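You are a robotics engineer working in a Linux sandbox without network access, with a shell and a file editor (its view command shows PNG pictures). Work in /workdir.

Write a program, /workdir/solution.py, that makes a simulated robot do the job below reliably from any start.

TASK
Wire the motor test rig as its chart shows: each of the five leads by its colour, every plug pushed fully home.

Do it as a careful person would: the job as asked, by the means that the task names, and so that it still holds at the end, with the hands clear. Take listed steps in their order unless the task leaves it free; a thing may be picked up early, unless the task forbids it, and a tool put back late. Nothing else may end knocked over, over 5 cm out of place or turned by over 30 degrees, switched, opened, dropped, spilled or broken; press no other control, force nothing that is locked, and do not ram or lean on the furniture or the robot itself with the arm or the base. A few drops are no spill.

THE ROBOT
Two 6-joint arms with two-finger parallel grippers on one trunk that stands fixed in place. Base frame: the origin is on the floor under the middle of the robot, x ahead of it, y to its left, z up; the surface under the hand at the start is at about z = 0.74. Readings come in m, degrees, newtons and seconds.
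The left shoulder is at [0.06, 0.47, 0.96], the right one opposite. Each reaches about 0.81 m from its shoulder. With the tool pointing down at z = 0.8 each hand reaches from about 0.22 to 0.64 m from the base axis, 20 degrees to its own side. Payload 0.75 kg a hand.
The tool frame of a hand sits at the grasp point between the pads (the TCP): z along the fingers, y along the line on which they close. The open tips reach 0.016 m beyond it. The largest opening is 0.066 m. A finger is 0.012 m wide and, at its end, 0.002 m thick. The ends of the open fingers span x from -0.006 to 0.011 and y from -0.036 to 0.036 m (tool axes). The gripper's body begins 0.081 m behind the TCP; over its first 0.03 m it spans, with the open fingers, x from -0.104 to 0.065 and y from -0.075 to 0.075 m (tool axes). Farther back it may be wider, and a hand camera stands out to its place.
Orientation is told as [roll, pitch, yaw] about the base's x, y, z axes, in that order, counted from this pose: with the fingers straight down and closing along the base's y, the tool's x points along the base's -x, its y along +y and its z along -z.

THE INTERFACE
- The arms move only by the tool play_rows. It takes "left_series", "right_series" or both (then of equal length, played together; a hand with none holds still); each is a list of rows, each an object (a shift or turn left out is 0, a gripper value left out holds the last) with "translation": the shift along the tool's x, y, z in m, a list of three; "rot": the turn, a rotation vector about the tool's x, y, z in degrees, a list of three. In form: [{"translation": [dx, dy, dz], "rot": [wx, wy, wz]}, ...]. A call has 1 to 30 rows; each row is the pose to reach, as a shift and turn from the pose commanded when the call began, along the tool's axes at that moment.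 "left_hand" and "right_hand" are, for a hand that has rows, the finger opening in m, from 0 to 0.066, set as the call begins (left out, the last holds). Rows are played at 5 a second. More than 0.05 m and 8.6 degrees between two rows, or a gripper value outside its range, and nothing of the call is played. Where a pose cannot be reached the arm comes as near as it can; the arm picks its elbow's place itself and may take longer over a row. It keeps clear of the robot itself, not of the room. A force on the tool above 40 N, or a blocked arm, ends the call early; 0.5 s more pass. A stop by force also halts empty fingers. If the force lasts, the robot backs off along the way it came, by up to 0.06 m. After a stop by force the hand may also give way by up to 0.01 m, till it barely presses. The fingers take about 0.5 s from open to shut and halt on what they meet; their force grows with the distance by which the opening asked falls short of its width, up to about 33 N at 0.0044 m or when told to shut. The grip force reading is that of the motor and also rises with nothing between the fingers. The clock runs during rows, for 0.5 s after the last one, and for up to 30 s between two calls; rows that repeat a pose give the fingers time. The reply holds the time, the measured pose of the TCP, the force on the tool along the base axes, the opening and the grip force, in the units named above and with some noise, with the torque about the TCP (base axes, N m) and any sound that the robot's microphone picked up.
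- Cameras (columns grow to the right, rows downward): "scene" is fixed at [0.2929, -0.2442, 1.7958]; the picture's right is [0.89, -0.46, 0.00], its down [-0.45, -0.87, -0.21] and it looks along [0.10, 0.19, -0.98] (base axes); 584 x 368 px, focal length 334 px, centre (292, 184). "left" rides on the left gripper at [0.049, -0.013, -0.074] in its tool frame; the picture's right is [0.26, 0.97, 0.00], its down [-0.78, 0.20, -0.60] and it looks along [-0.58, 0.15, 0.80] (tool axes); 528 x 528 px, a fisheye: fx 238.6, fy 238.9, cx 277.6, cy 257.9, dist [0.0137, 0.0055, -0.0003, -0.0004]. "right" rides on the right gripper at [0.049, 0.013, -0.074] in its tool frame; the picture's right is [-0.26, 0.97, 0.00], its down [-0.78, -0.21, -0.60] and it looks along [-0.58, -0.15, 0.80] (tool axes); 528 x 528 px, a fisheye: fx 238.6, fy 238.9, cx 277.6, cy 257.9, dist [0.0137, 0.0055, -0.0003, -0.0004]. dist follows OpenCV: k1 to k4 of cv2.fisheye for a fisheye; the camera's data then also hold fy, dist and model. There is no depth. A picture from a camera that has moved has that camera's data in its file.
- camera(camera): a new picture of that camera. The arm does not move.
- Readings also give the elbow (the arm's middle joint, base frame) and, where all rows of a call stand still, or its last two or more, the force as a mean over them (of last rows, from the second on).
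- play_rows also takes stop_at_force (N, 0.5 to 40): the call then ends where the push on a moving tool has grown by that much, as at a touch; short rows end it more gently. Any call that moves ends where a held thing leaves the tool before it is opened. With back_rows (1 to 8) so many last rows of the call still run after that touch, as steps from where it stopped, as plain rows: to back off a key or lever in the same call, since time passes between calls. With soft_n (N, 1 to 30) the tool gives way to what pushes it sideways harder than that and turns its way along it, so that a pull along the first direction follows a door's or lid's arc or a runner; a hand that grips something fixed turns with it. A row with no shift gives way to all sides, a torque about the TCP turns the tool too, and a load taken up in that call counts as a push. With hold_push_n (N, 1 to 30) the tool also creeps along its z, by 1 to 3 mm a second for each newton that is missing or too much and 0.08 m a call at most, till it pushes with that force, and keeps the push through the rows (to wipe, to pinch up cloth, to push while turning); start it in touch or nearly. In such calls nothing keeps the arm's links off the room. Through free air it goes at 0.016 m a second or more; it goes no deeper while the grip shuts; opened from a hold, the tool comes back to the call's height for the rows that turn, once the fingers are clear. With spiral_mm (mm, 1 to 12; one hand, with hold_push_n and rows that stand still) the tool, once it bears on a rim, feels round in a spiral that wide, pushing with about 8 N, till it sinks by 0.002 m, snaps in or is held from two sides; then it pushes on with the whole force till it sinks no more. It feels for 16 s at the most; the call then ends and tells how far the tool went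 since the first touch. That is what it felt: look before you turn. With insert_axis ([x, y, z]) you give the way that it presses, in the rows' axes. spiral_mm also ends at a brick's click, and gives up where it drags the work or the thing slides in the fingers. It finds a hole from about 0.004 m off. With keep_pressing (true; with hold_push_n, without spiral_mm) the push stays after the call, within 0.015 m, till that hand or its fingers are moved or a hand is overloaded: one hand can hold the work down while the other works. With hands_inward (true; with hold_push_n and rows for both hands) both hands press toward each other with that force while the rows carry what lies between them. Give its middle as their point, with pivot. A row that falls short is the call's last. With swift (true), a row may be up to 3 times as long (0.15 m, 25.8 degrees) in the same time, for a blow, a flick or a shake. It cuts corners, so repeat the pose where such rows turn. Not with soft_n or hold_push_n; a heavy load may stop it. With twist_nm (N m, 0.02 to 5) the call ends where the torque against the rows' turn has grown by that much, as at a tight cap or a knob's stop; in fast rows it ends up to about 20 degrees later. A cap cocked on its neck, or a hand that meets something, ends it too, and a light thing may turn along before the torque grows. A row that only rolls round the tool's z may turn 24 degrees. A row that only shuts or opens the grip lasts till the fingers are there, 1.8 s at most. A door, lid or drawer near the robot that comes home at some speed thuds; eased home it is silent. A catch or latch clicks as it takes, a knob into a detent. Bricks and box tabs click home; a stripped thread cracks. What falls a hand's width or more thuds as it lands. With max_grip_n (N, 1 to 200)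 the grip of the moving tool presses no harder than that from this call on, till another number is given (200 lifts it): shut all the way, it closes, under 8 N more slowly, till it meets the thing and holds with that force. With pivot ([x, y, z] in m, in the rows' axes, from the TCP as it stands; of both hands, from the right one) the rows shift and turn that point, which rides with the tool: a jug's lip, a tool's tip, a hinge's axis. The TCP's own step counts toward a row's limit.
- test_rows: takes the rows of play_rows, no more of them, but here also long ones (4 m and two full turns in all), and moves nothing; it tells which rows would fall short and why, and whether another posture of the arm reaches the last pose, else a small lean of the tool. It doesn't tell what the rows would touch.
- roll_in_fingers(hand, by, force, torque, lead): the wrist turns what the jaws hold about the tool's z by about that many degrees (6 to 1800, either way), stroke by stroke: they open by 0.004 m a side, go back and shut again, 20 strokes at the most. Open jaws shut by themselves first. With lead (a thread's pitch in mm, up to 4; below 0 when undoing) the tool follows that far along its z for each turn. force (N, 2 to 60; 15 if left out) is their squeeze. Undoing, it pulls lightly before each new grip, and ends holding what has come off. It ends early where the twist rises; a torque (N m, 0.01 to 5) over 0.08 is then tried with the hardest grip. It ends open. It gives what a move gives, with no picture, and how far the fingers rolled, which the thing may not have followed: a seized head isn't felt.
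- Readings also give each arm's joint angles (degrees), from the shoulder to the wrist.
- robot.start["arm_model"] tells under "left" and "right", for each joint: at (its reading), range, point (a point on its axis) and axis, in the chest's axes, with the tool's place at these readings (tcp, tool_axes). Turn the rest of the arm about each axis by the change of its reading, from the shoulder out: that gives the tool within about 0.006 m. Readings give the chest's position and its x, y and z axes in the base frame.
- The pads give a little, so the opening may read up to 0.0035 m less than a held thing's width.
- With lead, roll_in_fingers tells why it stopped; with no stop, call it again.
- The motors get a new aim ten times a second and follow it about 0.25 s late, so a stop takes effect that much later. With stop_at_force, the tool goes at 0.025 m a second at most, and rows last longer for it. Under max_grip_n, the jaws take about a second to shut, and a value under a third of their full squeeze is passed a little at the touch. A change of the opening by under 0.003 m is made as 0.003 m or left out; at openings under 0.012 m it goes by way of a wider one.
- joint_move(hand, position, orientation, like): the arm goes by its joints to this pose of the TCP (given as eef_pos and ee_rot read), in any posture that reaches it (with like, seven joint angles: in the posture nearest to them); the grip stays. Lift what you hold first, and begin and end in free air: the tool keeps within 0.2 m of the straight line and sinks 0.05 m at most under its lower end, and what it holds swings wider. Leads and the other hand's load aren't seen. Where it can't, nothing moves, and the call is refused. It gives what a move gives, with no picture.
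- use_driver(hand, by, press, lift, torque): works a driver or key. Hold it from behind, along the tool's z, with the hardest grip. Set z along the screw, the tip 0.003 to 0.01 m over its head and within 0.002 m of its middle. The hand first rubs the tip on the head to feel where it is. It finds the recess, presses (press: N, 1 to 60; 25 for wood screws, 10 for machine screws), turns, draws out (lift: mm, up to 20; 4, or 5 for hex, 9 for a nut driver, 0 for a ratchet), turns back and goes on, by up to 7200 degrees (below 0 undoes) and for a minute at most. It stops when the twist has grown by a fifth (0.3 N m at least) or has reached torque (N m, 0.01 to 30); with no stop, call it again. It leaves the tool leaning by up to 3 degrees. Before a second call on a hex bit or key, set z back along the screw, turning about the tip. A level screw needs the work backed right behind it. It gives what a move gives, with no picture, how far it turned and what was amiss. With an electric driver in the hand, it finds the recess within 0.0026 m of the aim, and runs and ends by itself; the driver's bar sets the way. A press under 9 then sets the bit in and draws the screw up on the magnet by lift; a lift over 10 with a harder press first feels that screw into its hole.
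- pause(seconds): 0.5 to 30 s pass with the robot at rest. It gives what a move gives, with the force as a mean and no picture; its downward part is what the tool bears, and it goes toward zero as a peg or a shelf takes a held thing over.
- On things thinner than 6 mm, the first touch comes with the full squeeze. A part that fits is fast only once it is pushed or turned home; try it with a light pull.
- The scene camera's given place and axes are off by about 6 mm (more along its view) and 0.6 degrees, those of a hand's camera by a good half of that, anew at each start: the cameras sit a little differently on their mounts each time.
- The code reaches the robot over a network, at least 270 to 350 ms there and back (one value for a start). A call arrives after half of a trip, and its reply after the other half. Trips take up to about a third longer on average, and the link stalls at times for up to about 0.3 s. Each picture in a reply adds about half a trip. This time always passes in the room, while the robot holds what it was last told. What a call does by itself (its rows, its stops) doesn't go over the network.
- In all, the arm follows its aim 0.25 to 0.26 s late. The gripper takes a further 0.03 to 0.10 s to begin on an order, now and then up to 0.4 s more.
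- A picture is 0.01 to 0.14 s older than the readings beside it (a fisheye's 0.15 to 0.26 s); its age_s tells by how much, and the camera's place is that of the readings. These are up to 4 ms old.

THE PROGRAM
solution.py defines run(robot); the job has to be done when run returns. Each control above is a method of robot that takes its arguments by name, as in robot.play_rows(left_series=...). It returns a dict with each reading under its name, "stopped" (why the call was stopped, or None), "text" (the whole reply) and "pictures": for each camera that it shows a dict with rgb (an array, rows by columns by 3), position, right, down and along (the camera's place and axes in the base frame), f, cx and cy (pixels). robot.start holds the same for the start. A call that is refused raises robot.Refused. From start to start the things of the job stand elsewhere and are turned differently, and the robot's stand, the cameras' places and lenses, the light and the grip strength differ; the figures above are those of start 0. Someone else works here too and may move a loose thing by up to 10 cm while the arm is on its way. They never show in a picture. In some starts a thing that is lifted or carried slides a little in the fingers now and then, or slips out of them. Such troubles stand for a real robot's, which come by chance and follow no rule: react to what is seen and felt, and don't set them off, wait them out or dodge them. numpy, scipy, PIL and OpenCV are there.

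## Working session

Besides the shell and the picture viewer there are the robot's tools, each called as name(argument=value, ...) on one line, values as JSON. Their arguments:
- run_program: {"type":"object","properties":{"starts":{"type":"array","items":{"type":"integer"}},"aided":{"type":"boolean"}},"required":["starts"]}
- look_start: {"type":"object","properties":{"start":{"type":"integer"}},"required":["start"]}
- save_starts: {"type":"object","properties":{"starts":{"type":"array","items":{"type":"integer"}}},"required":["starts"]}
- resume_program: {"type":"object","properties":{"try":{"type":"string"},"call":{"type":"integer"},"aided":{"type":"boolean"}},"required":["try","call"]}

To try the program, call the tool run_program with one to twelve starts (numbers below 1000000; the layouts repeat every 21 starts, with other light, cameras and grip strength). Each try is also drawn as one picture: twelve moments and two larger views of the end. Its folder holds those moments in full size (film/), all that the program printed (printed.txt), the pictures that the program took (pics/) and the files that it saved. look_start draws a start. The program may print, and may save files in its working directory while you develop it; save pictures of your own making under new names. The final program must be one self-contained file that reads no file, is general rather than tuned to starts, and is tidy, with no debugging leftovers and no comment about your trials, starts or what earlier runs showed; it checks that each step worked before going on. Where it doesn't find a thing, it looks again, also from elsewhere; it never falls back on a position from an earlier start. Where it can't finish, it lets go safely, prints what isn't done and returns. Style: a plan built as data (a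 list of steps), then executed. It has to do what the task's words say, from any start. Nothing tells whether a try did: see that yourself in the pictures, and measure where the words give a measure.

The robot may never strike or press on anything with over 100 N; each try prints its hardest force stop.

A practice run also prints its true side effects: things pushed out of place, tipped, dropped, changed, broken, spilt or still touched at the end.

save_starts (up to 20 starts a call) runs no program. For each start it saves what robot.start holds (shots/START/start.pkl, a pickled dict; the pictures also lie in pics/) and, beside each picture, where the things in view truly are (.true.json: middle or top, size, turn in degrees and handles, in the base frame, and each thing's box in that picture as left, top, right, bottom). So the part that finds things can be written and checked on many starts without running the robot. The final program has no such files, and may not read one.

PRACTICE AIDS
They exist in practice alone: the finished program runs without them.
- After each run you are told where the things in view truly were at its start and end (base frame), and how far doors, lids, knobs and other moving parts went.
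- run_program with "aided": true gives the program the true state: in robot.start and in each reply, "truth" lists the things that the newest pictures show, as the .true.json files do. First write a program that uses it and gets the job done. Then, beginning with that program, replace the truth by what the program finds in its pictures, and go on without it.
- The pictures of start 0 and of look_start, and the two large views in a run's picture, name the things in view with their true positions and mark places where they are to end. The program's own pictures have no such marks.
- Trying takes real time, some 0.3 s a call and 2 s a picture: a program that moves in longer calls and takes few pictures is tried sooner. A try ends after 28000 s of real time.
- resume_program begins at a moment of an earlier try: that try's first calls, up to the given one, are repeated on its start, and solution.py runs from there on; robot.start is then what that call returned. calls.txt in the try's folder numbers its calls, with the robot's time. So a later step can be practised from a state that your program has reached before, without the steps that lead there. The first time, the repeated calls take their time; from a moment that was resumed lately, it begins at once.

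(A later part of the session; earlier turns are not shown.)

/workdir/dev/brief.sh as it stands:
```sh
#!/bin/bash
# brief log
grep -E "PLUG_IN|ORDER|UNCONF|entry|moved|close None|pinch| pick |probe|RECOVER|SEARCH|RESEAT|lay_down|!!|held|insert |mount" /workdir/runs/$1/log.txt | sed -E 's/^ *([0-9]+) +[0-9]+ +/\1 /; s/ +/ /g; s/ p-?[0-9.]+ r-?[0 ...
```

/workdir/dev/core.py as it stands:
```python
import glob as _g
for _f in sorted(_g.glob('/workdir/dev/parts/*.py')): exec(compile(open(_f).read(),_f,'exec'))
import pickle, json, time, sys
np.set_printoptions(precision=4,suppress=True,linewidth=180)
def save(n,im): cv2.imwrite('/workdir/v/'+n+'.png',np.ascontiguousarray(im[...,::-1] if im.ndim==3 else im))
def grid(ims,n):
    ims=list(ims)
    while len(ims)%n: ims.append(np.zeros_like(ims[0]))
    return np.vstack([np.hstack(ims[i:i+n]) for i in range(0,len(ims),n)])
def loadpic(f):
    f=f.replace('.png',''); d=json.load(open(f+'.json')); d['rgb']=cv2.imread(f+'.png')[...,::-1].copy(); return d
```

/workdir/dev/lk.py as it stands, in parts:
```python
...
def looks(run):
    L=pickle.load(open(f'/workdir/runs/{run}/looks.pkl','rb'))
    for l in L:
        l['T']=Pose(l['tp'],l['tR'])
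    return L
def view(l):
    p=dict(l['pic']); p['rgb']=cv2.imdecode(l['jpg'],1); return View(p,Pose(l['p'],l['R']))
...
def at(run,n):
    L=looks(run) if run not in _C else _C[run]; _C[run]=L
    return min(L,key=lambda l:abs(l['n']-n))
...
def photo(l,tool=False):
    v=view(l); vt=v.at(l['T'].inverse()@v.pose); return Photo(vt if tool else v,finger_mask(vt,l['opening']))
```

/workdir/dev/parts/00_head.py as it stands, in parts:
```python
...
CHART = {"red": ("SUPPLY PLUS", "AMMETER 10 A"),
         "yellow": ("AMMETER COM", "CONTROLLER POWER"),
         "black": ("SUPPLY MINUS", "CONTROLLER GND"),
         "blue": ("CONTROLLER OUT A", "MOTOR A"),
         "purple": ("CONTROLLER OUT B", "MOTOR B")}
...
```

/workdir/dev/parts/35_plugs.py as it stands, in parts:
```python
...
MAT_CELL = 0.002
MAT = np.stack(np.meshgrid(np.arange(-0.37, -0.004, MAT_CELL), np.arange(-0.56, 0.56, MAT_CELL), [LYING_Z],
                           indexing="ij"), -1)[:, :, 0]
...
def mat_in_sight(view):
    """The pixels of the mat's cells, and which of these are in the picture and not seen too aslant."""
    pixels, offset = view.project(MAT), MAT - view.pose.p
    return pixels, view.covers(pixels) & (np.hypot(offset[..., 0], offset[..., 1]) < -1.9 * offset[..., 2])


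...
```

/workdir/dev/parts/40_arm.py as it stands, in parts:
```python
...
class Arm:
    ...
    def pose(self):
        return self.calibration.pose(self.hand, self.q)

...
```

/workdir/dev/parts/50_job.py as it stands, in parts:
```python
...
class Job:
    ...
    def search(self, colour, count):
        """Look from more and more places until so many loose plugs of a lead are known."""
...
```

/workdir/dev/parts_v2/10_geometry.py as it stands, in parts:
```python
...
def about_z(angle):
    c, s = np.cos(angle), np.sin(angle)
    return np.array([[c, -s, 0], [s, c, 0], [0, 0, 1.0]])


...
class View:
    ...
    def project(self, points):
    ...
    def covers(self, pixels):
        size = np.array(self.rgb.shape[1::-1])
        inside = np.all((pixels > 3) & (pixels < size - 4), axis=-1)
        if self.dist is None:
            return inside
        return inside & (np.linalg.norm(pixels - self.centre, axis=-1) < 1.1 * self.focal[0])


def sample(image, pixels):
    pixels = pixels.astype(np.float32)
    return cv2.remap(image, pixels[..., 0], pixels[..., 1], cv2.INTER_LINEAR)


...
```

View /workdir/v/a.png

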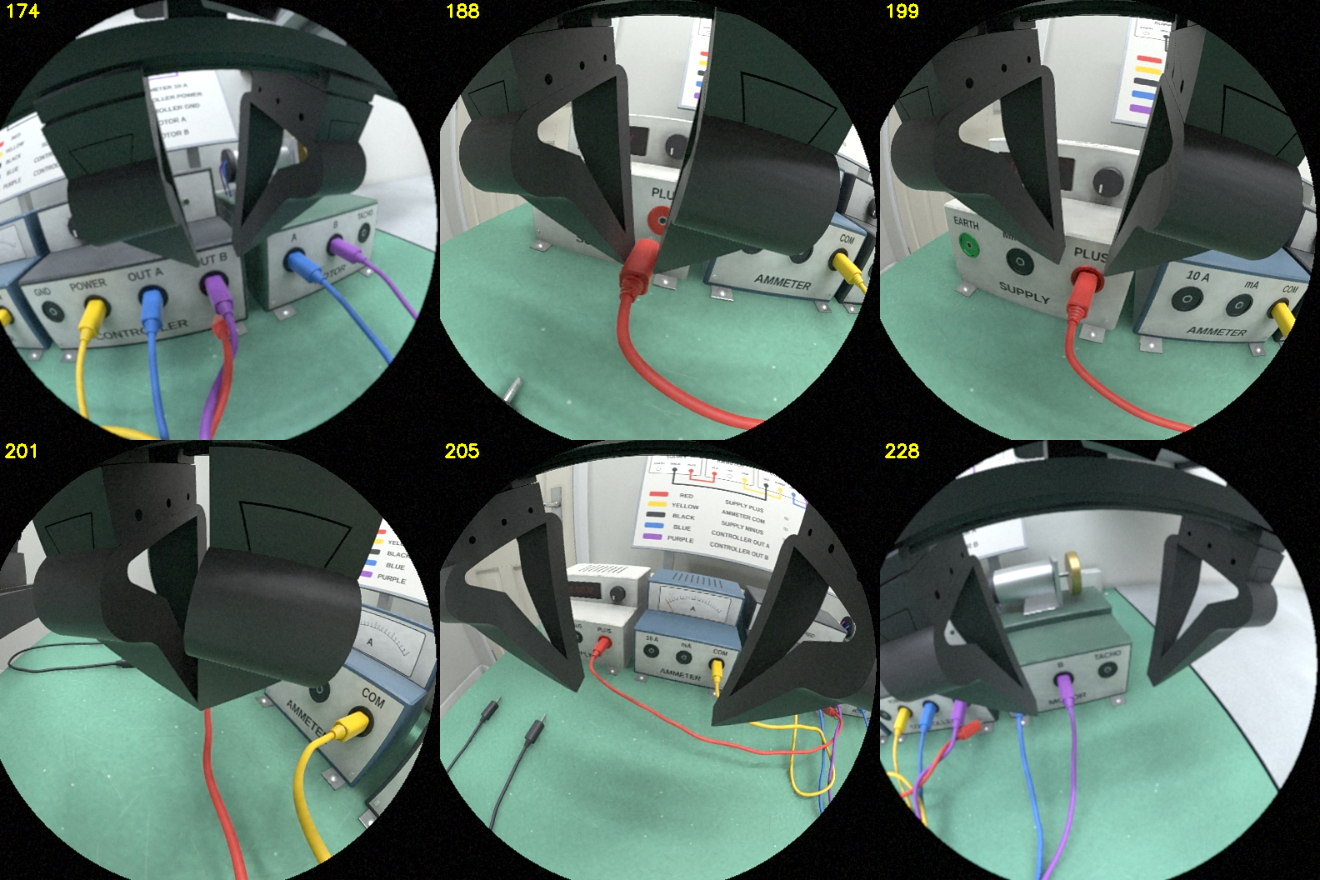

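```bash
cd /workdir/dev; cat > push.py <<'E'
import re,sys,numpy as np
for run in sys.argv[1:]:
    print(run); cur=None
    for l in open(f'/workdir/runs/{run}/log.txt'):
        if ' picked [' in l: pk=re.search(r' p(-?[\d.]+)',l[20:]).group(1)
        if '  pinch True' in l: gr=l[l.rindex('['):].strip()
        if '    held' in l: hp=re.search(r' p(-?[\d.]+)',l[20:]).group(1); op=l.split()[-1]
        m=re.search(r'press (\d+) x (\S+) tip \[(.*?)\] err \[(.*?)\] \[(.*?)\].*F \[(.*?)\]',l)
        if m:
            f=int(m.group(1)); tip,e,r,F=(np.array(m.group(k).split(),float) for k in (3,4,5,6))
            if f>=8: cur=(cur or '')+f' {f}:{tip[0]:.1f}({F[0]:.0f})'; last=f'e{e[1]:+.1f},{e[2]:+.1f} r{r[1]:+.1f},{r[2]:+.1f}'
            if f==0: print('  ',who,'t',pk,gr,'hp',hp,op,cur,last,f'rel {tip[0]:.1f}'[:0]); cur=None
        if 'snap' in l and 'heard' in l: cur=(cur or '')+' S'
        if ' probe ' in l:
            who=' '.join(x[:3] for x in l.split()[-2:])
            if 'False' in l: cur=None
        if 'RECOVER' in l and cur: print('  ',who,'t',pk,gr,'hp',hp,op,cur,last,'FAIL'); cur=None
E
python push.py 011_start{0,1,2,4,5} | sed 's/  */ /g'; grep -h "finger_force" ../runs/011_start4/calls.txt | head -3
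```

```text
011_start0
 lef red t -30.0 [-2. 26. 1.5] hp 0.0 0.0108 8:6.8(-12) 12:9.4(-19) S 15:13.1(-23) e-0.2,-0.3 r-0.1,-0.6 
 lef red t -30.1 [-2. 26. 1.5] hp 0.7 0.0108 8:6.7(-9) 12:9.4(-19) S 15:13.4(-21) e+0.3,-0.5 r-0.5,-1.1 
 rig yel t -34.9 [-2. 26. 1.5] hp 2.8 0.0108 8:6.5(-11) 12:8.7(-19) S 15:12.8(-16) e+0.4,-0.0 r-0.6,+1.1 
 rig yel t -29.6 [-2. 26. 1.5] hp 1.8 0.0108 8:7.3(-7) 12:9.4(-18) S 15:13.3(-20) e+0.8,-0.3 r-0.5,+0.9 
 rig pur t -29.9 [-2. 26. 1.5] hp 1.4 0.0108 8:7.0(-10) 12:8.9(-17) S 15:13.7(-20) e+0.7,-0.9 r-0.3,+0.3 
 rig pur t -30.1 [-2. 26. 1.5] hp 0.2 0.0108 8:5.9(-9) 12:8.4(-18) S 15:13.1(-22) e+0.9,+0.7 r-0.5,+0.4 
 rig blu t -29.8 [-5. 20. 5.] hp -2.3 0.0108 8:7.9(-10) 12:11.7(-13) S 15:13.9(-25) e+0.5,-0.4 r-0.2,+0.1 
 rig blu t -30.0 [ 1. 20. 5.] hp 2.0 0.0108 8:6.3(-8) 12:8.2(-17) S 15:13.1(-18) e+0.8,-0.1 r-0.8,+0.9 
 lef bla t -14.8 [-2. 26. 1.5] hp -2.2 0.0108 8:4.3(-10) 12:8.1(-13) S 15:13.5(-14) e-0.1,-1.2 r-0.6,-0.6 
 lef bla t -39.7 [-2. 26. 1.5] hp -1.4 0.0108 8:5.6(-10) 12:7.7(-18) S 15:12.3(-15) e+0.5,-0.1 r-0.7,-1.0 
011_start1
 rig pur t -29.9 [-2. 26. 1.5] hp -0.1 0.0108 8:7.4(-12) S 12:11.6(-14) e+1.0,+0.9 r-0.4,+1.1 
 rig pur t -35.0 [-2. 26. 1.5] hp 2.6 0.0108 8:6.9(-13) 12:8.3(-19) S 15:12.6(-20) e+1.7,+0.1 r-0.7,+1.2 
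 lef bla t -29.8 [-2. 26. 1.5] hp 0.1 0.0108 8:4.6(-9) 12:8.0(-11) 15:10.2(-20) S 18:14.0(-22) e+1.4,-0.8 r+0.1,-0.1 
 lef bla t -35.1 [-2. 26. 1.5] hp -0.7 0.0108 8:7.5(-12) 12:9.8(-20) S 15:13.9(-23) e+2.1,-1.5 r-0.4,-0.4 
 lef red t -30.0 [-5. 26. 1.5] hp -1.1 0.0108 8:7.8(-10) 12:9.8(-18) S 15:13.9(-17) e+1.4,-0.6 r-0.1,-0.0 
 lef red t -34.9 [-5. 26. 1.5] hp -3.5 0.0108 8:8.6(-7) 12:11.4(-20) S 15:15.1(-17) e+1.8,-1.5 r-0.1,-0.3 
 lef yel t -34.9 [-2. 26. 1.5] hp -0.3 0.0108 8:5.5(-10) 12:10.5(-13) S 15:12.7(-28) e+1.8,-1.3 r-0.3,-0.2 
 rig yel t -29.8 [-2. 26. 1.5] hp 0.7 0.0108 8:6.6(-8) 12:9.2(-18) S 15:13.6(-17) e+1.8,-0.5 r-1.2,+1.4 
 rig blu t -30.1 [-2. 26. 1.5] hp 0.5 0.0108 8:7.2(-11) 12:10.0(-19) S 15:14.0(-18) e+1.8,-1.0 r-0.8,+1.1 
 rig blu t -29.8 [-2. 26. 1.5] hp 2.2 0.0108 8:7.7(-10) 12:10.0(-19) S 15:14.0(-19) e+1.6,-0.3 r-0.5,+0.8 
011_start2
 rig pur t -30.3 [-2. 26. 1.5] hp 0.9 0.0109 8:7.4(-11) S 12:12.7(-13) e+0.0,+0.6 r-0.3,+0.8 
 rig pur t -30.4 [-2. 26. 1.5] hp 0.2 0.0109 8:6.0(-10) S 12:11.6(-12) e+0.1,+0.6 r-0.7,+0.8 
 lef red t -30.1 [-2. 26. 1.5] hp 3.6 0.0109 8:4.5(-8) 12:7.3(-16) S 15:11.4(-16) e+0.0,-0.3 r-0.3,-0.8 
 lef red t -30.1 [-2. 26. 1.5] hp 1.2 0.0109 8:5.5(-9) 12:6.7(-16) 15:7.8(-22) S 18:12.6(-17) e-0.4,+0.2 r-0.7,-0.9 
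 lef yel t -40.0 [-2. 26. 1.5] hp -2.7 0.0112 8:6.9(-9) 12:8.4(-15) S 15:13.3(-14) e-0.1,-0.9 r-0.5,-1.1 
 rig yel t -29.9 [-2. 26. 1.5] hp 3.8 0.0109 8:7.7(-14) S 12:12.8(-14) e+0.2,+0.0 r-0.6,+0.7 
 rig blu t -30.1 [-2. 26. 1.5] hp 3.1 0.0109 8:7.6(-16) S 12:12.5(-17) e+0.4,+0.4 r-0.6,+0.4 
 rig blu t -30.0 [-2. 26. 1.5] hp 0.9 0.0109 8:8.0(-16) S 12:13.0(-17) e+0.3,+0.2 r-0.3,+0.3 
 lef bla t -35.1 [-2. 26. 1.5] hp -0.6 0.0112 8:7.4(-11) 12:8.8(-16) S 15:13.4(-15) e-0.2,-1.2 r-0.6,-0.9 
 lef bla t -29.8 [-2. 26. 1.5] hp 0.3 0.0109 8:6.7(-9) 12:8.7(-20) 15:9.6(-23) 18:10.8(-30) 21:11.3(-34) e-0.5,-1.3 r+0.3,-0.6 
 lef bla t -30.2 [-2. 26. 1.5] hp 2.6 0.0109 8:5.4(-8) 12:8.3(-15) 15:11.5(-16) S 18:13.3(-23) e+0.1,-1.2 r-0.1,-0.8 
011_start4
 lef red t -25.3 [-2. 26. 1.5] hp 3.7 0.0109 8:6.0(-10) 12:8.6(-18) S 15:12.5(-20) e-1.6,-0.3 r-0.3,-0.7 
 lef red t -29.9 [-2. 26. 1.5] hp -1.4 0.0112 8:6.6(-9) 12:8.7(-16) S 15:13.5(-16) e-0.7,-0.4 r-0.6,-1.1 
 lef yel t -35.1 [-2. 26. 1.5] hp -0.3 0.0109 8:4.4(-7) 12:7.3(-15) S 15:12.4(-18) e-1.5,-0.5 r-0.6,-1.2 
 rig yel t -30.1 [-2. 26. 1.5] hp -1.7 0.0109 8:5.5(-9) 12:7.6(-17) S 15:12.3(-15) e+1.2,+0.3 r-1.0,+1.2 
 rig blu t -29.9 [-2. 26. 1.5] hp 0.7 0.0109 8:6.5(-15) 12:7.6(-22) S 15:11.6(-19) e+1.2,+1.0 r-0.8,+0.6 
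 rig blu t -30.1 [-2. 26. 1.5] hp 0.3 0.0109 8:7.1(-14) S 12:11.7(-13) e+0.9,+0.5 r-0.3,+0.9 
 rig pur t -30.1 [-2. 26. 1.5] hp 0.5 0.0109 8:8.1(-15) 12:10.2(-23) 15:14.1(-24) 18:16.9(-21) 21:19.2(-22) e+1.3,+3.6 r-1.2,+0.8 FAIL
 rig pur t -40.2 [-2. 26. 1.5] hp -3.0 0.0109 8:6.3(-17) 12:7.6(-23) 15:11.0(-23) 18:15.4(-23) e+2.2,+2.6 r-0.7,+0.9 FAIL
 rig pur t -30.0 [-2. 26. 1.5] hp 0.8 0.0109 8:23.1(-9) 12:26.1(-13) 15:26.2(-18) 18:26.4(-25) 21:26.6(-26) e+7.2,+15.6 r-2.7,+1.1 
 rig pur t -29.5 [-2. 26. 1.5] hp -0.4 0.0109 8:7.2(-12) S 12:12.4(-17) e+1.1,+1.7 r-0.5,+0.6 
 lef bla t -39.9 [-2. 26. 1.5] hp -0.3 0.0109 8:5.7(-9) 12:7.8(-14) S 15:12.7(-21) e-1.0,-0.7 r-0.8,-1.1 
 lef bla t -30.5 [-2. 26. 1.5] hp 1.6 0.0109 8:6.9(-7) 12:9.7(-19) S 15:14.2(-21) e-1.1,-1.2 r-0.2,-0.5 
011_start5
 lef red t -30.0 [-2. 26. 1.5] hp -1.2 0.011 8:4.5(-11) 12:7.7(-13) 15:10.2(-21) S 18:14.3(-23) e-0.5,-0.6 r-0.4,-0.3 
 lef red t -30.1 [-2. 26. 1.5] hp -2.0 0.011 8:7.9(-12) 12:12.0(-15) S 15:13.7(-23) e-0.6,-0.4 r-0.3,-0.4 
 rig yel t -35.0 [-2. 26. 1.5] hp 1.0 0.011 8:7.1(-9) 12:9.9(-16) S 15:14.2(-22) e-1.7,-0.8 r-0.5,+0.1 
 rig yel t -29.9 [-2. 26. 1.5] hp 0.4 0.011 8:7.3(-11) 12:9.3(-18) S 15:13.8(-19) e-1.9,-0.9 r-0.4,+0.8 
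 rig blu t -40.3 [-2. 26. 1.5] hp -0.0 0.011 8:8.0(-14) S 12:12.7(-12) e-1.0,-0.5 r-0.3,+0.2 
 rig blu t -29.7 [-2. 26. 1.5] hp -1.5 0.011 8:6.2(-6) 12:9.7(-18) S 15:14.4(-16) e-1.8,-0.3 r-0.0,+0.5 
 rig pur t -30.2 [-2. 26. 1.5] hp -0.3 0.011 8:6.6(-10) 12:8.9(-18) S 15:13.0(-18) e-1.3,+0.0 r-0.1,+0.4 
 rig pur t -29.9 [-2. 26. 1.5] hp 2.8 0.011 8:6.9(-16) 12:8.0(-21) S 15:12.0(-20) e-1.0,+0.1 r-0.4,+0.2 
 lef bla t -14.9 [-2. 26. 1.5] hp -2.2 0.011 8:6.2(-10) 12:8.9(-13) S 15:13.2(-19) e-0.3,-0.8 r-0.4,-1.0 
 rig bla t -24.5 [-2. 26. 1.5] hp -1.5 0.011 8:7.3(-12) 12:9.6(-14) S 15:13.7(-16) e-1.9,-0.8 r-0.8,+0.8 
```

```bash
cd /workdir/dev; cat > sh.py <<'E'
from lk import *
# usage: sh.py run n1 n2 ... : whole pictures, upright
run=sys.argv[1]; ims=[]
for n in map(int,sys.argv[2:]):
    l=at(run,n); im=(255*(view(l).rgb/200).clip(0,1)**0.7).astype(np.uint8)[::-1,::-1][168:,24:504].copy(); cv2.putText(im,str(l['n']),(5,20),0,0.7,(255,255,0),2); ims.append(im)
save('a',grid(ims,3 if len(ims)>4 else 2))
E
python sh.py 011_start3 10 125 145 147 150 156
```

```text
(no output)
```

View /workdir/v/a.png

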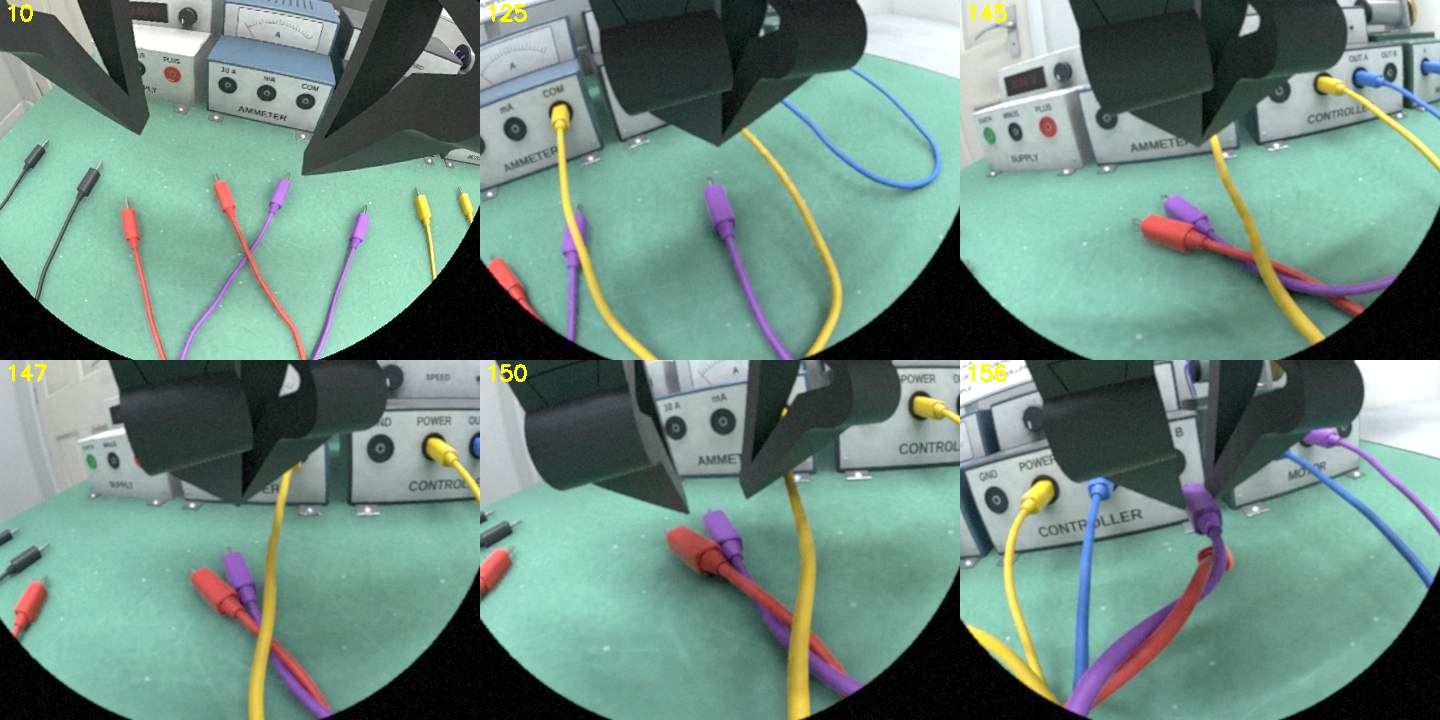

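```bash
cd /workdir/dev; cat > t34.py <<'E'
from lk import *
COL=dict(red=(255,0,0),yellow=(255,255,0),black=(0,0,0),blue=(0,120,255),purple=(220,0,255))
def half_line(yaw):
    along, across = np.tensordot(about_z(-yaw)[:2, :2], np.mgrid[-8:9, -8:9] * MAT_CELL, 1)
    inside = np.float32((along > 0.005) & (along < 0.015)) * np.clip(1 - np.abs(across) / 0.0016, 0, 1).astype(np.float32)
    return inside / inside.sum()
def crossings(photo):
    pixels, usable = mat_in_sight(photo.view)
    own = {c: sample(photo.share[c], pixels) * usable for c in CHART}
    out={}
    for lower in CHART:
        beside = [cv2.filter2D(own[lower], -1, half_line(yaw)) for yaw in np.radians(np.arange(0, 360, 10))]
        bridged = np.minimum(beside[:18], beside[18:]).max(0)
        for upper in CHART:
            if upper!=lower: out[upper,lower]=(bridged>0.4)&(own[upper]>0.6)
    return out
ims=[]
for st in map(int,sys.argv[2:]):
    L=[l for l in looks(f'{sys.argv[1]}_start{st}') if l['n']<26 and l['opening']>0.06][:4]
    G=np.stack(np.meshgrid(np.arange(-0.004,-0.37,-0.0013),np.arange(0.42,-0.42,-0.0013),[0.003],indexing='ij'),-1)[:,:,0]
    best=np.full(G.shape[:2],9.); im=np.zeros(G.shape,np.uint8); marks=[]
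    for l in L:
        ph=photo(l); px=ph.view.project(G); d=np.linalg.norm(px-ph.view.centre,axis=-1)/300+np.abs(G[...,1]-ph.view.pose.p[1])*4+5*sample(ph.fingers,px)+5*~ph.view.covers(px)
        m=d<best; best[m]=d[m]; im[m]=sample(ph.view.rgb,px)[m]
        for (u,w),c in crossings(ph).items():
            n,lab,stt,cen=cv2.connectedComponentsWithStats(cv2.dilate(np.uint8(c),np.ones((3,3))))
            for k in range(1,n): marks.append((u,w,MAT[int(cen[k,1]),int(cen[k,0])],int((c&(lab==k)).sum())))
    im=(255*(im/200).clip(0,1)**0.7).astype(np.uint8)
    for u,w,p,n in marks:
        c=(int((0.42-p[1])/0.0013),int((-0.004-p[0])/0.0013)); cv2.circle(im,c,10,COL[u],1)
    print(st,[(u[:3],w[:3],(p[:2]*1000).round().astype(int).tolist(),n) for u,w,p,n in marks if p[0]<-0.02]); ims.append(im)
save('a',grid(ims,2))
E
python t34.py 011 0 1 2 3 4 5; ./brief.sh 011_start2 | grep -E "False|RECOV" | cut -c1-900
```

```text
0 [('bla', 'red', [-240, 130], 6), ('bla', 'red', [-238, 176], 6), ('bla', 'red', [-226, 116], 2), ('bla', 'red', [-220, 192], 1), ('bla', 'red', [-214, 112], 1), ('bla', 'red', [-204, 196], 3), ('bla', 'red', [-190, 106], 1), ('bla', 'red', [-76, 106], 5), ('bla', 'red', [-74, 194], 6), ('red', 'bla', [-246, 168], 1), ('red', 'bla', [-210, 106], 1), ('red', 'bla', [-200, 198], 2), ('red', 'bla', [-178, 104], 5), ('red', 'bla', [-142, 198], 8), ('red', 'bla', [-100, 194], 24), ('red', 'bla', [-80, 106], 3), ('red', 'bla', [-64, 102], 4), ('red', 'bla', [-64, 112], 2), ('red', 'bla', [-62, 190], 3), ('red', 'bla', [-40, 110], 2), ('yel', 'bla', [-166, -88], 2), ('pur', 'bla', [-206, -22], 3), ('pur', 'bla', [-188, -18], 2), ('pur', 'bla', [-136, -110], 2), ('pur', 'bla', [-76, -112], 4), ('pur', 'bla', [-66, -24], 1), ('pur', 'bla', [-54, -114], 4), ('bla',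 'pur', [-84, -114], 4), ('bla', 'pur', [-74, -26], 4), ('bla', 'red', [-228, 190], 1), ('bla', 'red', [-202, 198], 2), ('bla', 'red', [-78, 194], 4), ('bla', 'red', [-74, 104], 5), ('red', 'bla', [-220, 198], 1), ('red', 'bla', [-198, 200], 2), ('red', 'bla', [-178, 104], 10), ('red', 'bla', [-148, 108], 9), ('red', 'bla', [-136, 200], 9), ('red', 'bla', [-130, 112], 2), ('red', 'bla', [-114, 198], 6), ('red', 'bla', [-112, 108], 2), ('red', 'bla', [-80, 108], 23), ('red', 'bla', [-88, 194], 9), ('pur', 'bla', [-60, -26], 7), ('bla', 'red', [-120, 106], 1), ('bla', 'red', [-74, 102], 5), ('bla', 'red', [-74, 110], 4), ('bla', 'red', [-76, 188], 5), ('bla', 'red', [-70, 198], 2), ('red', 'bla', [-150, 102], 2), ('red', 'bla', [-120, 104], 9), ('red', 'bla', [-96, 104], 2), ('red', 'bla', [-76, 192], 18), ('red', 'bla', [-78, 106], 6), ('red', 'bla', [-64, 98], 4), ('red', 'bla', [-50, 184], 18), ('red', 'bla', [-44, 98], 5), ('pur', 'bla', [-88, -30], 1), ('bla', 'pur', [-198, -26], 1), ('bla', 'pur', [-168, -116], 1), ('bla', 'pur', [-78, -32], 3), ('pur', 'bla', [-116, -120], 2), ('pur', 'bla', [-98, -34], 3), ('pur', 'bla', [-72, -126], 4), ('pur', 'bla', [-58, -40], 7), ('pur', 'bla', [-52, -124], 2), ('bla', 'blu', [-170, -148], 3), ('bla', 'pur', [-130, -120], 2), ('bla', 'pur', [-86, -120], 7), ('bla', 'pur', [-78, -36], 5)]
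1 [('bla', 'red', [-244, 142], 1), ('bla', 'red', [-234, 140], 2), ('bla', 'red', [-180, 0], 6), ('bla', 'red', [-132, 90], 2), ('bla', 'yel', [-136, -76], 3), ('red', 'bla', [-238, 140], 7), ('red', 'bla', [-220, 132], 2), ('red', 'bla', [-184, 2], 1), ('red', 'bla', [-176, 112], 1), ('red', 'bla', [-166, 0], 2), ('red', 'bla', [-154, -16], 1), ('red', 'bla', [-154, 98], 1), ('red', 'bla', [-148, -10], 4), ('red', 'bla', [-138, 88], 8), ('pur', 'bla', [-106, -46], 2), ('pur', 'bla', [-104, 42], 2), ('pur', 'bla', [-88, -46], 6), ('pur', 'bla', [-80, 40], 1), ('bla', 'pur', [-202, 42], 1), ('bla', 'pur', [-112, -48], 3), ('bla', 'pur', [-116, 40], 2), ('bla', 'red', [-186, 116], 1), ('bla', 'red', [-130, 82], 1), ('bla', 'red', [-130, 90], 2), ('red', 'bla', [-188, 120], 3), ('red', 'bla', [-142, 92], 28), ('red', 'bla', [-102, 80], 5), ('pur', 'bla', [-120, 40], 1), ('pur', 'bla', [-102, 44], 3), ('pur', 'bla', [-86, 42], 6), ('bla', 'pur', [-114, 40], 5), ('bla', 'red', [-182, 0], 6), ('bla', 'red', [-132, 82], 6), ('red', 'bla', [-184, 4], 3), ('red', 'bla', [-168, -12], 2), ('red', 'bla', [-156, -16], 1), ('red', 'bla', [-146, 94], 1), ('red', 'bla', [-132, 88], 18), ('red', 'bla', [-120, 74], 4), ('red', 'bla', [-106, 68], 5), ('pur', 'bla', [-204, -58], 3), ('pur', 'bla', [-104, 32], 3), ('bla', 'blu', [-154, -324], 2), ('bla', 'pur', [-184, 36], 5), ('bla', 'pur', [-116, 34], 3), ('bla', 'pur', [-112, -52], 2), ('bla', 'yel', [-148, -172], 1), ('bla', 'yel', [-136, -86], 1), ('pur', 'bla', [-102, -58], 4), ('pur', 'bla', [-84, -58], 5), ('pur', 'bla', [-80, 30], 1), ('bla', 'pur', [-116, -56], 7)]
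2 [('bla', 'red', [-234, 120], 9), ('bla', 'red', [-232, 172], 13), ('bla', 'red', [-210, 102], 2), ('bla', 'red', [-202, 188], 1), ('bla', 'red', [-188, 98], 1), ('bla', 'red', [-128, 98], 2), ('bla', 'red', [-72, 98], 6), ('bla', 'red', [-72, 186], 6), ('bla', 'yel', [-142, -108], 2), ('red', 'bla', [-244, 134], 5), ('red', 'bla', [-244, 156], 5), ('red', 'bla', [-226, 106], 1), ('red', 'bla', [-220, 188], 1), ('red', 'bla', [-212, 100], 1), ('red', 'bla', [-200, 190], 5), ('red', 'bla', [-180, 94], 7), ('red', 'bla', [-154, 98], 2), ('red', 'bla', [-142, 190], 5), ('red', 'bla', [-134, 100], 1), ('red', 'bla', [-116, 100], 4), ('red', 'bla', [-114, 188], 8), ('red', 'bla', [-80, 98], 4), ('red', 'bla', [-76, 186], 5), ('red', 'bla', [-60, 94], 3), ('red', 'bla', [-60, 104], 3), ('red', 'bla', [-60, 182], 3), ('red', 'bla', [-64, 190], 1), ('red', 'bla', [-38, 180], 3), ('pur', 'bla', [-212, 42], 1), ('pur', 'bla', [-148, -52], 1), ('pur', 'bla', [-132, -54], 3), ('pur', 'bla', [-124, 32], 2), ('bla', 'pur', [-200, 40], 1), ('bla', 'pur', [-190, 38], 1), ('bla', 'pur', [-164, -52], 5), ('bla', 'pur', [-158, 34], 4), ('bla', 'red', [-226, 184], 3), ('bla', 'red', [-180, 102], 2), ('bla', 'red', [-74, 188], 7), ('bla', 'red', [-72, 104], 3), ('bla', 'red', [-70, 94], 3), ('red', 'bla', [-218, 190], 2), ('red', 'bla', [-196, 194], 5), ('red', 'bla', [-120, 100], 56), ('red', 'bla', [-150, 194], 13), ('red', 'bla', [-124, 192], 3), ('red', 'bla', [-104, 190], 5), ('red', 'bla', [-86, 188], 6), ('red', 'bla', [-68, 184], 5), ('red', 'bla', [-42, 104], 8), ('pur', 'bla', [-126, 34], 7), ('bla', 'red', [-98, 182], 1), ('bla', 'red', [-76, 96], 8), ('bla', 'red', [-76, 182], 8), ('bla', 'red', [-72, 190], 1), ('bla', 'red', [-68, 104], 2), ('red', 'bla', [-124, 96], 35), ('red',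 'bla', [-82, 184], 24), ('red', 'bla', [-70, 100], 6), ('red', 'bla', [-58, 90], 6), ('red', 'bla', [-58, 178], 4), ('red', 'bla', [-40, 92], 4), ('red', 'bla', [-38, 180], 11), ('pur', 'bla', [-236, -56], 1), ('pur', 'bla', [-142, 24], 3), ('pur', 'bla', [-124, 24], 4), ('bla', 'blu', [-176, -340], 2), ('bla', 'pur', [-170, -58], 2), ('bla', 'pur', [-156, 26], 4), ('bla', 'yel', [-140, -122], 2), ('pur', 'bla', [-142, -66], 7)]
3 [('bla', 'red', [-218, 32], 3), ('bla', 'red', [-188, 54], 2), ('bla', 'red', [-184, 166], 3), ('bla', 'red', [-136, 98], 2), ('bla', 'yel', [-112, -108], 3), ('red', 'bla', [-202, 44], 2), ('red', 'bla', [-202, 156], 1), ('red', 'bla', [-180, 66], 2), ('red', 'bla', [-152, 186], 1), ('pur', 'bla', [-188, 4], 1), ('pur', 'bla', [-130, -12], 2), ('pur', 'bla', [-104, -22], 1), ('red', 'pur', [-158, 80], 4), ('bla', 'pur', [-210, 8], 1), ('bla', 'pur', [-140, -10], 3), ('bla', 'pur', [-140, 76], 1), ('bla', 'pur', [-116, 70], 3), ('bla', 'red', [-188, 166], 4), ('bla', 'red', [-132, 102], 5), ('red', 'bla', [-176, 182], 2), ('red', 'bla', [-162, 190], 4), ('red', 'bla', [-150, 84], 6), ('red', 'bla', [-138, 92], 3), ('red', 'bla', [-124, 112], 5), ('red', 'bla', [-108, 122], 7), ('pur', 'bla', [-106, 72], 3), ('pur', 'bla', [-84, 64], 6), ('red', 'pur', [-156, 82], 5), ('bla', 'pur', [-120, 72], 7), ('bla', 'pur', [-114, 64], 1), ('bla', 'red', [-214, 34], 2), ('bla', 'red', [-132, 96], 4), ('bla', 'red', [-126, 110], 1), ('bla', 'yel', [-258, -206], 1), ('bla', 'yel', [-146, -202], 1), ('blu', 'yel', [-262, -204], 4), ('red', 'bla', [-202, 42], 11), ('red', 'bla', [-178, 66], 4), ('red', 'bla', [-164, 76], 5), ('red', 'bla', [-130, 100], 8), ('red', 'bla', [-114, 104], 1), ('red', 'bla', [-102, 114], 6), ('pur', 'bla', [-210, 2], 1), ('pur', 'bla',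 [-154, 78], 1), ('pur', 'bla', [-128, -24], 2), ('pur', 'bla', [-106, 58], 2), ('pur', 'bla', [-88, 56], 1), ('yel', 'blu', [-256, -210], 1), ('bla', 'blu', [-258, -212], 3), ('red', 'pur', [-162, 78], 5), ('bla', 'pur', [-188, -2], 1), ('bla', 'pur', [-144, -16], 5), ('bla', 'pur', [-122, 66], 4), ('blu', 'yel', [-144, -208], 1), ('pur', 'bla', [-116, -30], 3), ('bla', 'blu', [-218, -168], 1)]
4 [('bla', 'red', [-260, 144], 12), ('bla', 'red', [-254, 192], 9), ('bla', 'red', [-240, 126], 1), ('bla', 'red', [-234, 206], 1), ('bla', 'red', [-220, 116], 2), ('bla', 'red', [-206, 114], 1), ('bla', 'red', [-202, 206], 1), ('bla', 'red', [-188, 208], 1), ('bla', 'red', [-180, 202], 2), ('bla', 'red', [-158, 106], 1), ('bla', 'red', [-134, 102], 1), ('bla', 'red', [-124, 104], 1), ('bla', 'red', [-106, 98], 3), ('bla', 'red', [-92, 184], 7), ('red', 'bla', [-222, 114], 1), ('red', 'bla', [-216, 212], 2), ('red', 'bla', [-200, 112], 5), ('red', 'bla', [-180, 204], 1), ('red', 'bla', [-174, 110], 3), ('red', 'bla', [-166, 200], 2), ('red', 'bla', [-160, 108], 1), ('red', 'bla', [-146, 196], 3), ('red', 'bla', [-146, 104], 3), ('red', 'bla', [-126, 190], 4), ('red', 'bla', [-106, 100], 1), ('red', 'bla', [-96, 92], 1), ('red', 'bla', [-92, 102], 3), ('red', 'bla', [-94, 186], 2), ('red', 'bla', [-80, 88], 1), ('red', 'bla', [-76, 176], 2), ('red', 'bla', [-60, 174], 5), ('pur', 'bla', [-212, 36], 1), ('pur', 'bla', [-160, 46], 2), ('pur', 'bla', [-80, 58], 2), ('pur', 'bla', [-64, -28], 3), ('bla', 'pur', [-170, 44], 1), ('bla', 'pur', [-158, -48], 2), ('bla', 'pur', [-100, 52], 1), ('bla', 'pur', [-90, 54], 1), ('bla', 'pur', [-76, -32], 4), ('bla', 'red', [-216, 212], 3), ('bla', 'red', [-200, 210], 1), ('bla', 'red', [-188, 212], 1), ('bla', 'red', [-178, 206], 1), ('bla', 'red',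 [-158, 110], 1), ('bla', 'red', [-106, 102], 6), ('bla', 'red', [-102, 94], 1), ('bla', 'red', [-94, 186], 3), ('red', 'bla', [-234, 212], 3), ('red', 'bla', [-222, 214], 1), ('red', 'bla', [-204, 212], 3), ('red', 'bla', [-186, 116], 1), ('red', 'bla', [-188, 208], 1), ('red', 'bla', [-178, 210], 1), ('red', 'bla', [-158, 112], 16), ('red', 'bla', [-170, 206], 2), ('red', 'bla', [-130, 196], 20), ('red', 'bla', [-110, 102], 15), ('red', 'bla', [-72, 98], 4), ('pur', 'bla', [-76, 62], 5), ('pur', 'bla', [-64, -24], 1), ('bla', 'pur', [-90, 56], 7), ('bla', 'red', [-110, 94], 3), ('bla', 'red', [-90, 178], 4), ('bla', 'red', [-84, 188], 1), ('bla', 'yel', [-202, -220], 1), ('bla', 'yel', [-188, -222], 1), ('red', 'bla', [-142, 102], 11), ('red', 'bla', [-110, 100], 9), ('red', 'bla', [-90, 86], 4), ('red', 'bla', [-90, 184], 11), ('red', 'bla', [-88, 104], 3), ('red', 'bla', [-76, 86], 6), ('red', 'bla', [-68, 170], 11), ('yel', 'bla', [-192, -220], 1), ('pur', 'bla', [-176, 36], 2), ('pur', 'bla', [-104, 46], 1), ('pur', 'bla', [-74, 48], 4), ('yel', 'blu', [-196, -222], 3), ('bla', 'pur', [-200, 32], 1), ('bla', 'pur', [-154, 40], 1), ('bla', 'pur', [-102, -42], 1), ('bla', 'pur', [-90, -40], 1), ('bla', 'pur', [-90, 48], 4), ('bla', 'pur', [-76, -38], 2), ('bla', 'yel', [-196, -224], 2), ('bla', 'yel', [-166, -130], 6), ('pur', 'bla', [-142, -54], 2), ('pur', 'bla', [-64, -40], 1), ('yel', 'blu', [-202, -224], 6), ('bla', 'blu', [-198, -224], 1), ('bla', 'pur', [-96, -42], 1), ('bla', 'pur', [-76, -40], 4)]
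5 [('bla', 'red', [-188, 90], 1), ('bla', 'red', [-166, 90], 1), ('bla', 'red', [-140, -6], 5), ('bla', 'red', [-128, 80], 4), ('bla', 'yel', [-88, -104], 3), ('bla', 'yel', [-82, -190], 3), ('red', 'bla', [-216, 96], 5), ('red', 'bla', [-202, 94], 2), ('red', 'bla', [-192, 2], 6), ('red', 'bla', [-188, 94], 1), ('red', 'bla', [-178, 90], 2), ('red', 'bla', [-168, 0], 2), ('red', 'bla', [-154, 86], 1), ('red', 'bla', [-142, -6], 3), ('red', 'bla', [-134, 84], 3), ('red', 'bla', [-124, -12], 1), ('red', 'bla', [-108, -2], 3), ('pur', 'bla', [-204, 14], 1), ('pur', 'bla', [-166, 24], 1), ('pur', 'bla', [-164, -66], 1), ('pur', 'bla', [-150, -62], 1), ('pur', 'bla', [-126, 34], 2), ('pur', 'bla', [-102, -50], 4), ('pur', 'bla', [-88, -48], 3), ('bla', 'pur', [-136, 30], 2), ('bla', 'pur', [-120, -56], 2), ('bla', 'red', [-158, 88], 3), ('bla', 'red', [-140, 88], 3), ('bla', 'red', [-128, 80], 5), ('red', 'bla', [-144, 86], 20), ('red', 'bla', [-106, 86], 12), ('red', 'bla', [-104, -2], 5), ('pur', 'bla', [-116, 38], 10), ('bla', 'red', [-138, -6], 4), ('bla', 'red', [-126, 78], 1), ('bla', 'red', [-128, 86], 2), ('red', 'bla', [-222, 2], 1), ('red', 'bla', [-194, 0], 9), ('red', 'bla', [-172, -2], 4), ('red', 'bla', [-162, 84], 13), ('red', 'bla', [-152, -4], 4), ('red', 'bla', [-130, 84], 5), ('red', 'bla', [-126, -12], 2), ('red', 'bla', [-116, 74], 4), ('red', 'bla', [-106, -12], 2), ('red', 'bla', [-98, 72], 4), ('pur', 'bla', [-124, 24], 3), ('bla', 'blu', [-128, -264], 2), ('bla', 'pur', [-202, 10], 1), ('bla', 'pur', [-166, 18], 1), ('bla', 'pur', [-132, 24], 5), ('bla', 'yel', [-88, -114], 2), ('red', 'bla', [-108, -16], 7), ('blu', 'bla', [-210, -434], 4), ('pur', 'bla', [-138, -68], 1), ('pur', 'bla', [-106, -64], 2), ('pur', 'bla', [-96, -62], 1), ('pur', 'bla',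 [-86, -60], 4), ('bla', 'pur', [-160, -74], 1), ('bla', 'pur', [-118, -64], 4)]
23 PLUG_IN purple [9, 11] | 23 pick right purple [-140.6 -58. 6. ] y-5 t 30 | pinch True [-140.3 -58.6 5.8] y-5 p-0.4 r1 | 31 insert 11 r 0.0 | held p0.9 [-0.2 -0.2 1.4] 0.74 0.0109 | probe False 0 | probe False 0 | probe True 1.1 | !! SNAP
138 PLUG_IN yellow [7] | 139 pick right yellow [-144. -206.1 5.8] y-18 t 30 | moved | 141 pick right yellow [-140.8 -204.5 5.8] y-56 t 30 | pinch True [-140.7 -204.6 5.8] y-57 p-0.2 r-2 | 149 insert 7 r 6.0 | held p6.7 [-1.8 -0.4 2.6] 0.35 0.0112 | probe False 0 | probe False 0 | probe False 1.1 | probe False -1.1 | held p5.5 [-0.5 0. 2.5] 0.56 0.0112 | probe False 0 | probe False 2.0 | probe False -2.0 | probe False 0
185 RECOVER Setback("the pin doesn't find the hole") | 186 lay_down [-110. -60. 6.] y0 p0.0 r0
191 PLUG_IN yellow [7] | 191 pick right yellow [-75.6 -57. 5.9] y10 t 30 | pinch True [-75.2 -56.7 5.9] y10 p-0.1 r-0 | 200 insert 7 r 6.0 | held p3.8 [-0.2 -0.2 3. ] 0.83 0.0109 | probe False 0 | probe False 0 | probe True 1.1 | !! SNAP
220 PLUG_IN blue [8, 10] | 220 pick right blue [-115.3 -275.8 5.9] y-27 t 30 | pinch True [-115.2 -276.9 5.9] y-27 p-0.4 r0 | 229 insert 8 r 0.0 | held p3.1 [ 0.2 -0.2 2.5] 0.7 0.0109 | probe False 0 | probe False 0 | probe True 1.1 | !! SNAP
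249 PLUG_IN blue [10] | 249 pick right blue [-154.3 -355.4 5.8] y-28 t 30 | moved | 251 pick right blue [-149.9 -352.8 5.8] y-57 t 30 | pinch True [-150. -353.1 5.7] y-58 p-0.5 r-1 | 260 insert 10 r 0.0 | held p0.9 [ 0.1 -0.3 1.5] 0.88 0.0109 | probe False 0 | probe False 0 | probe True 1.1 | !! SNAP
325 RECOVER Setback("the plug didn't snap home") | 326 lay_down [-110. 260. 6.] y0 p0.0 r0
363 RECOVER None
```

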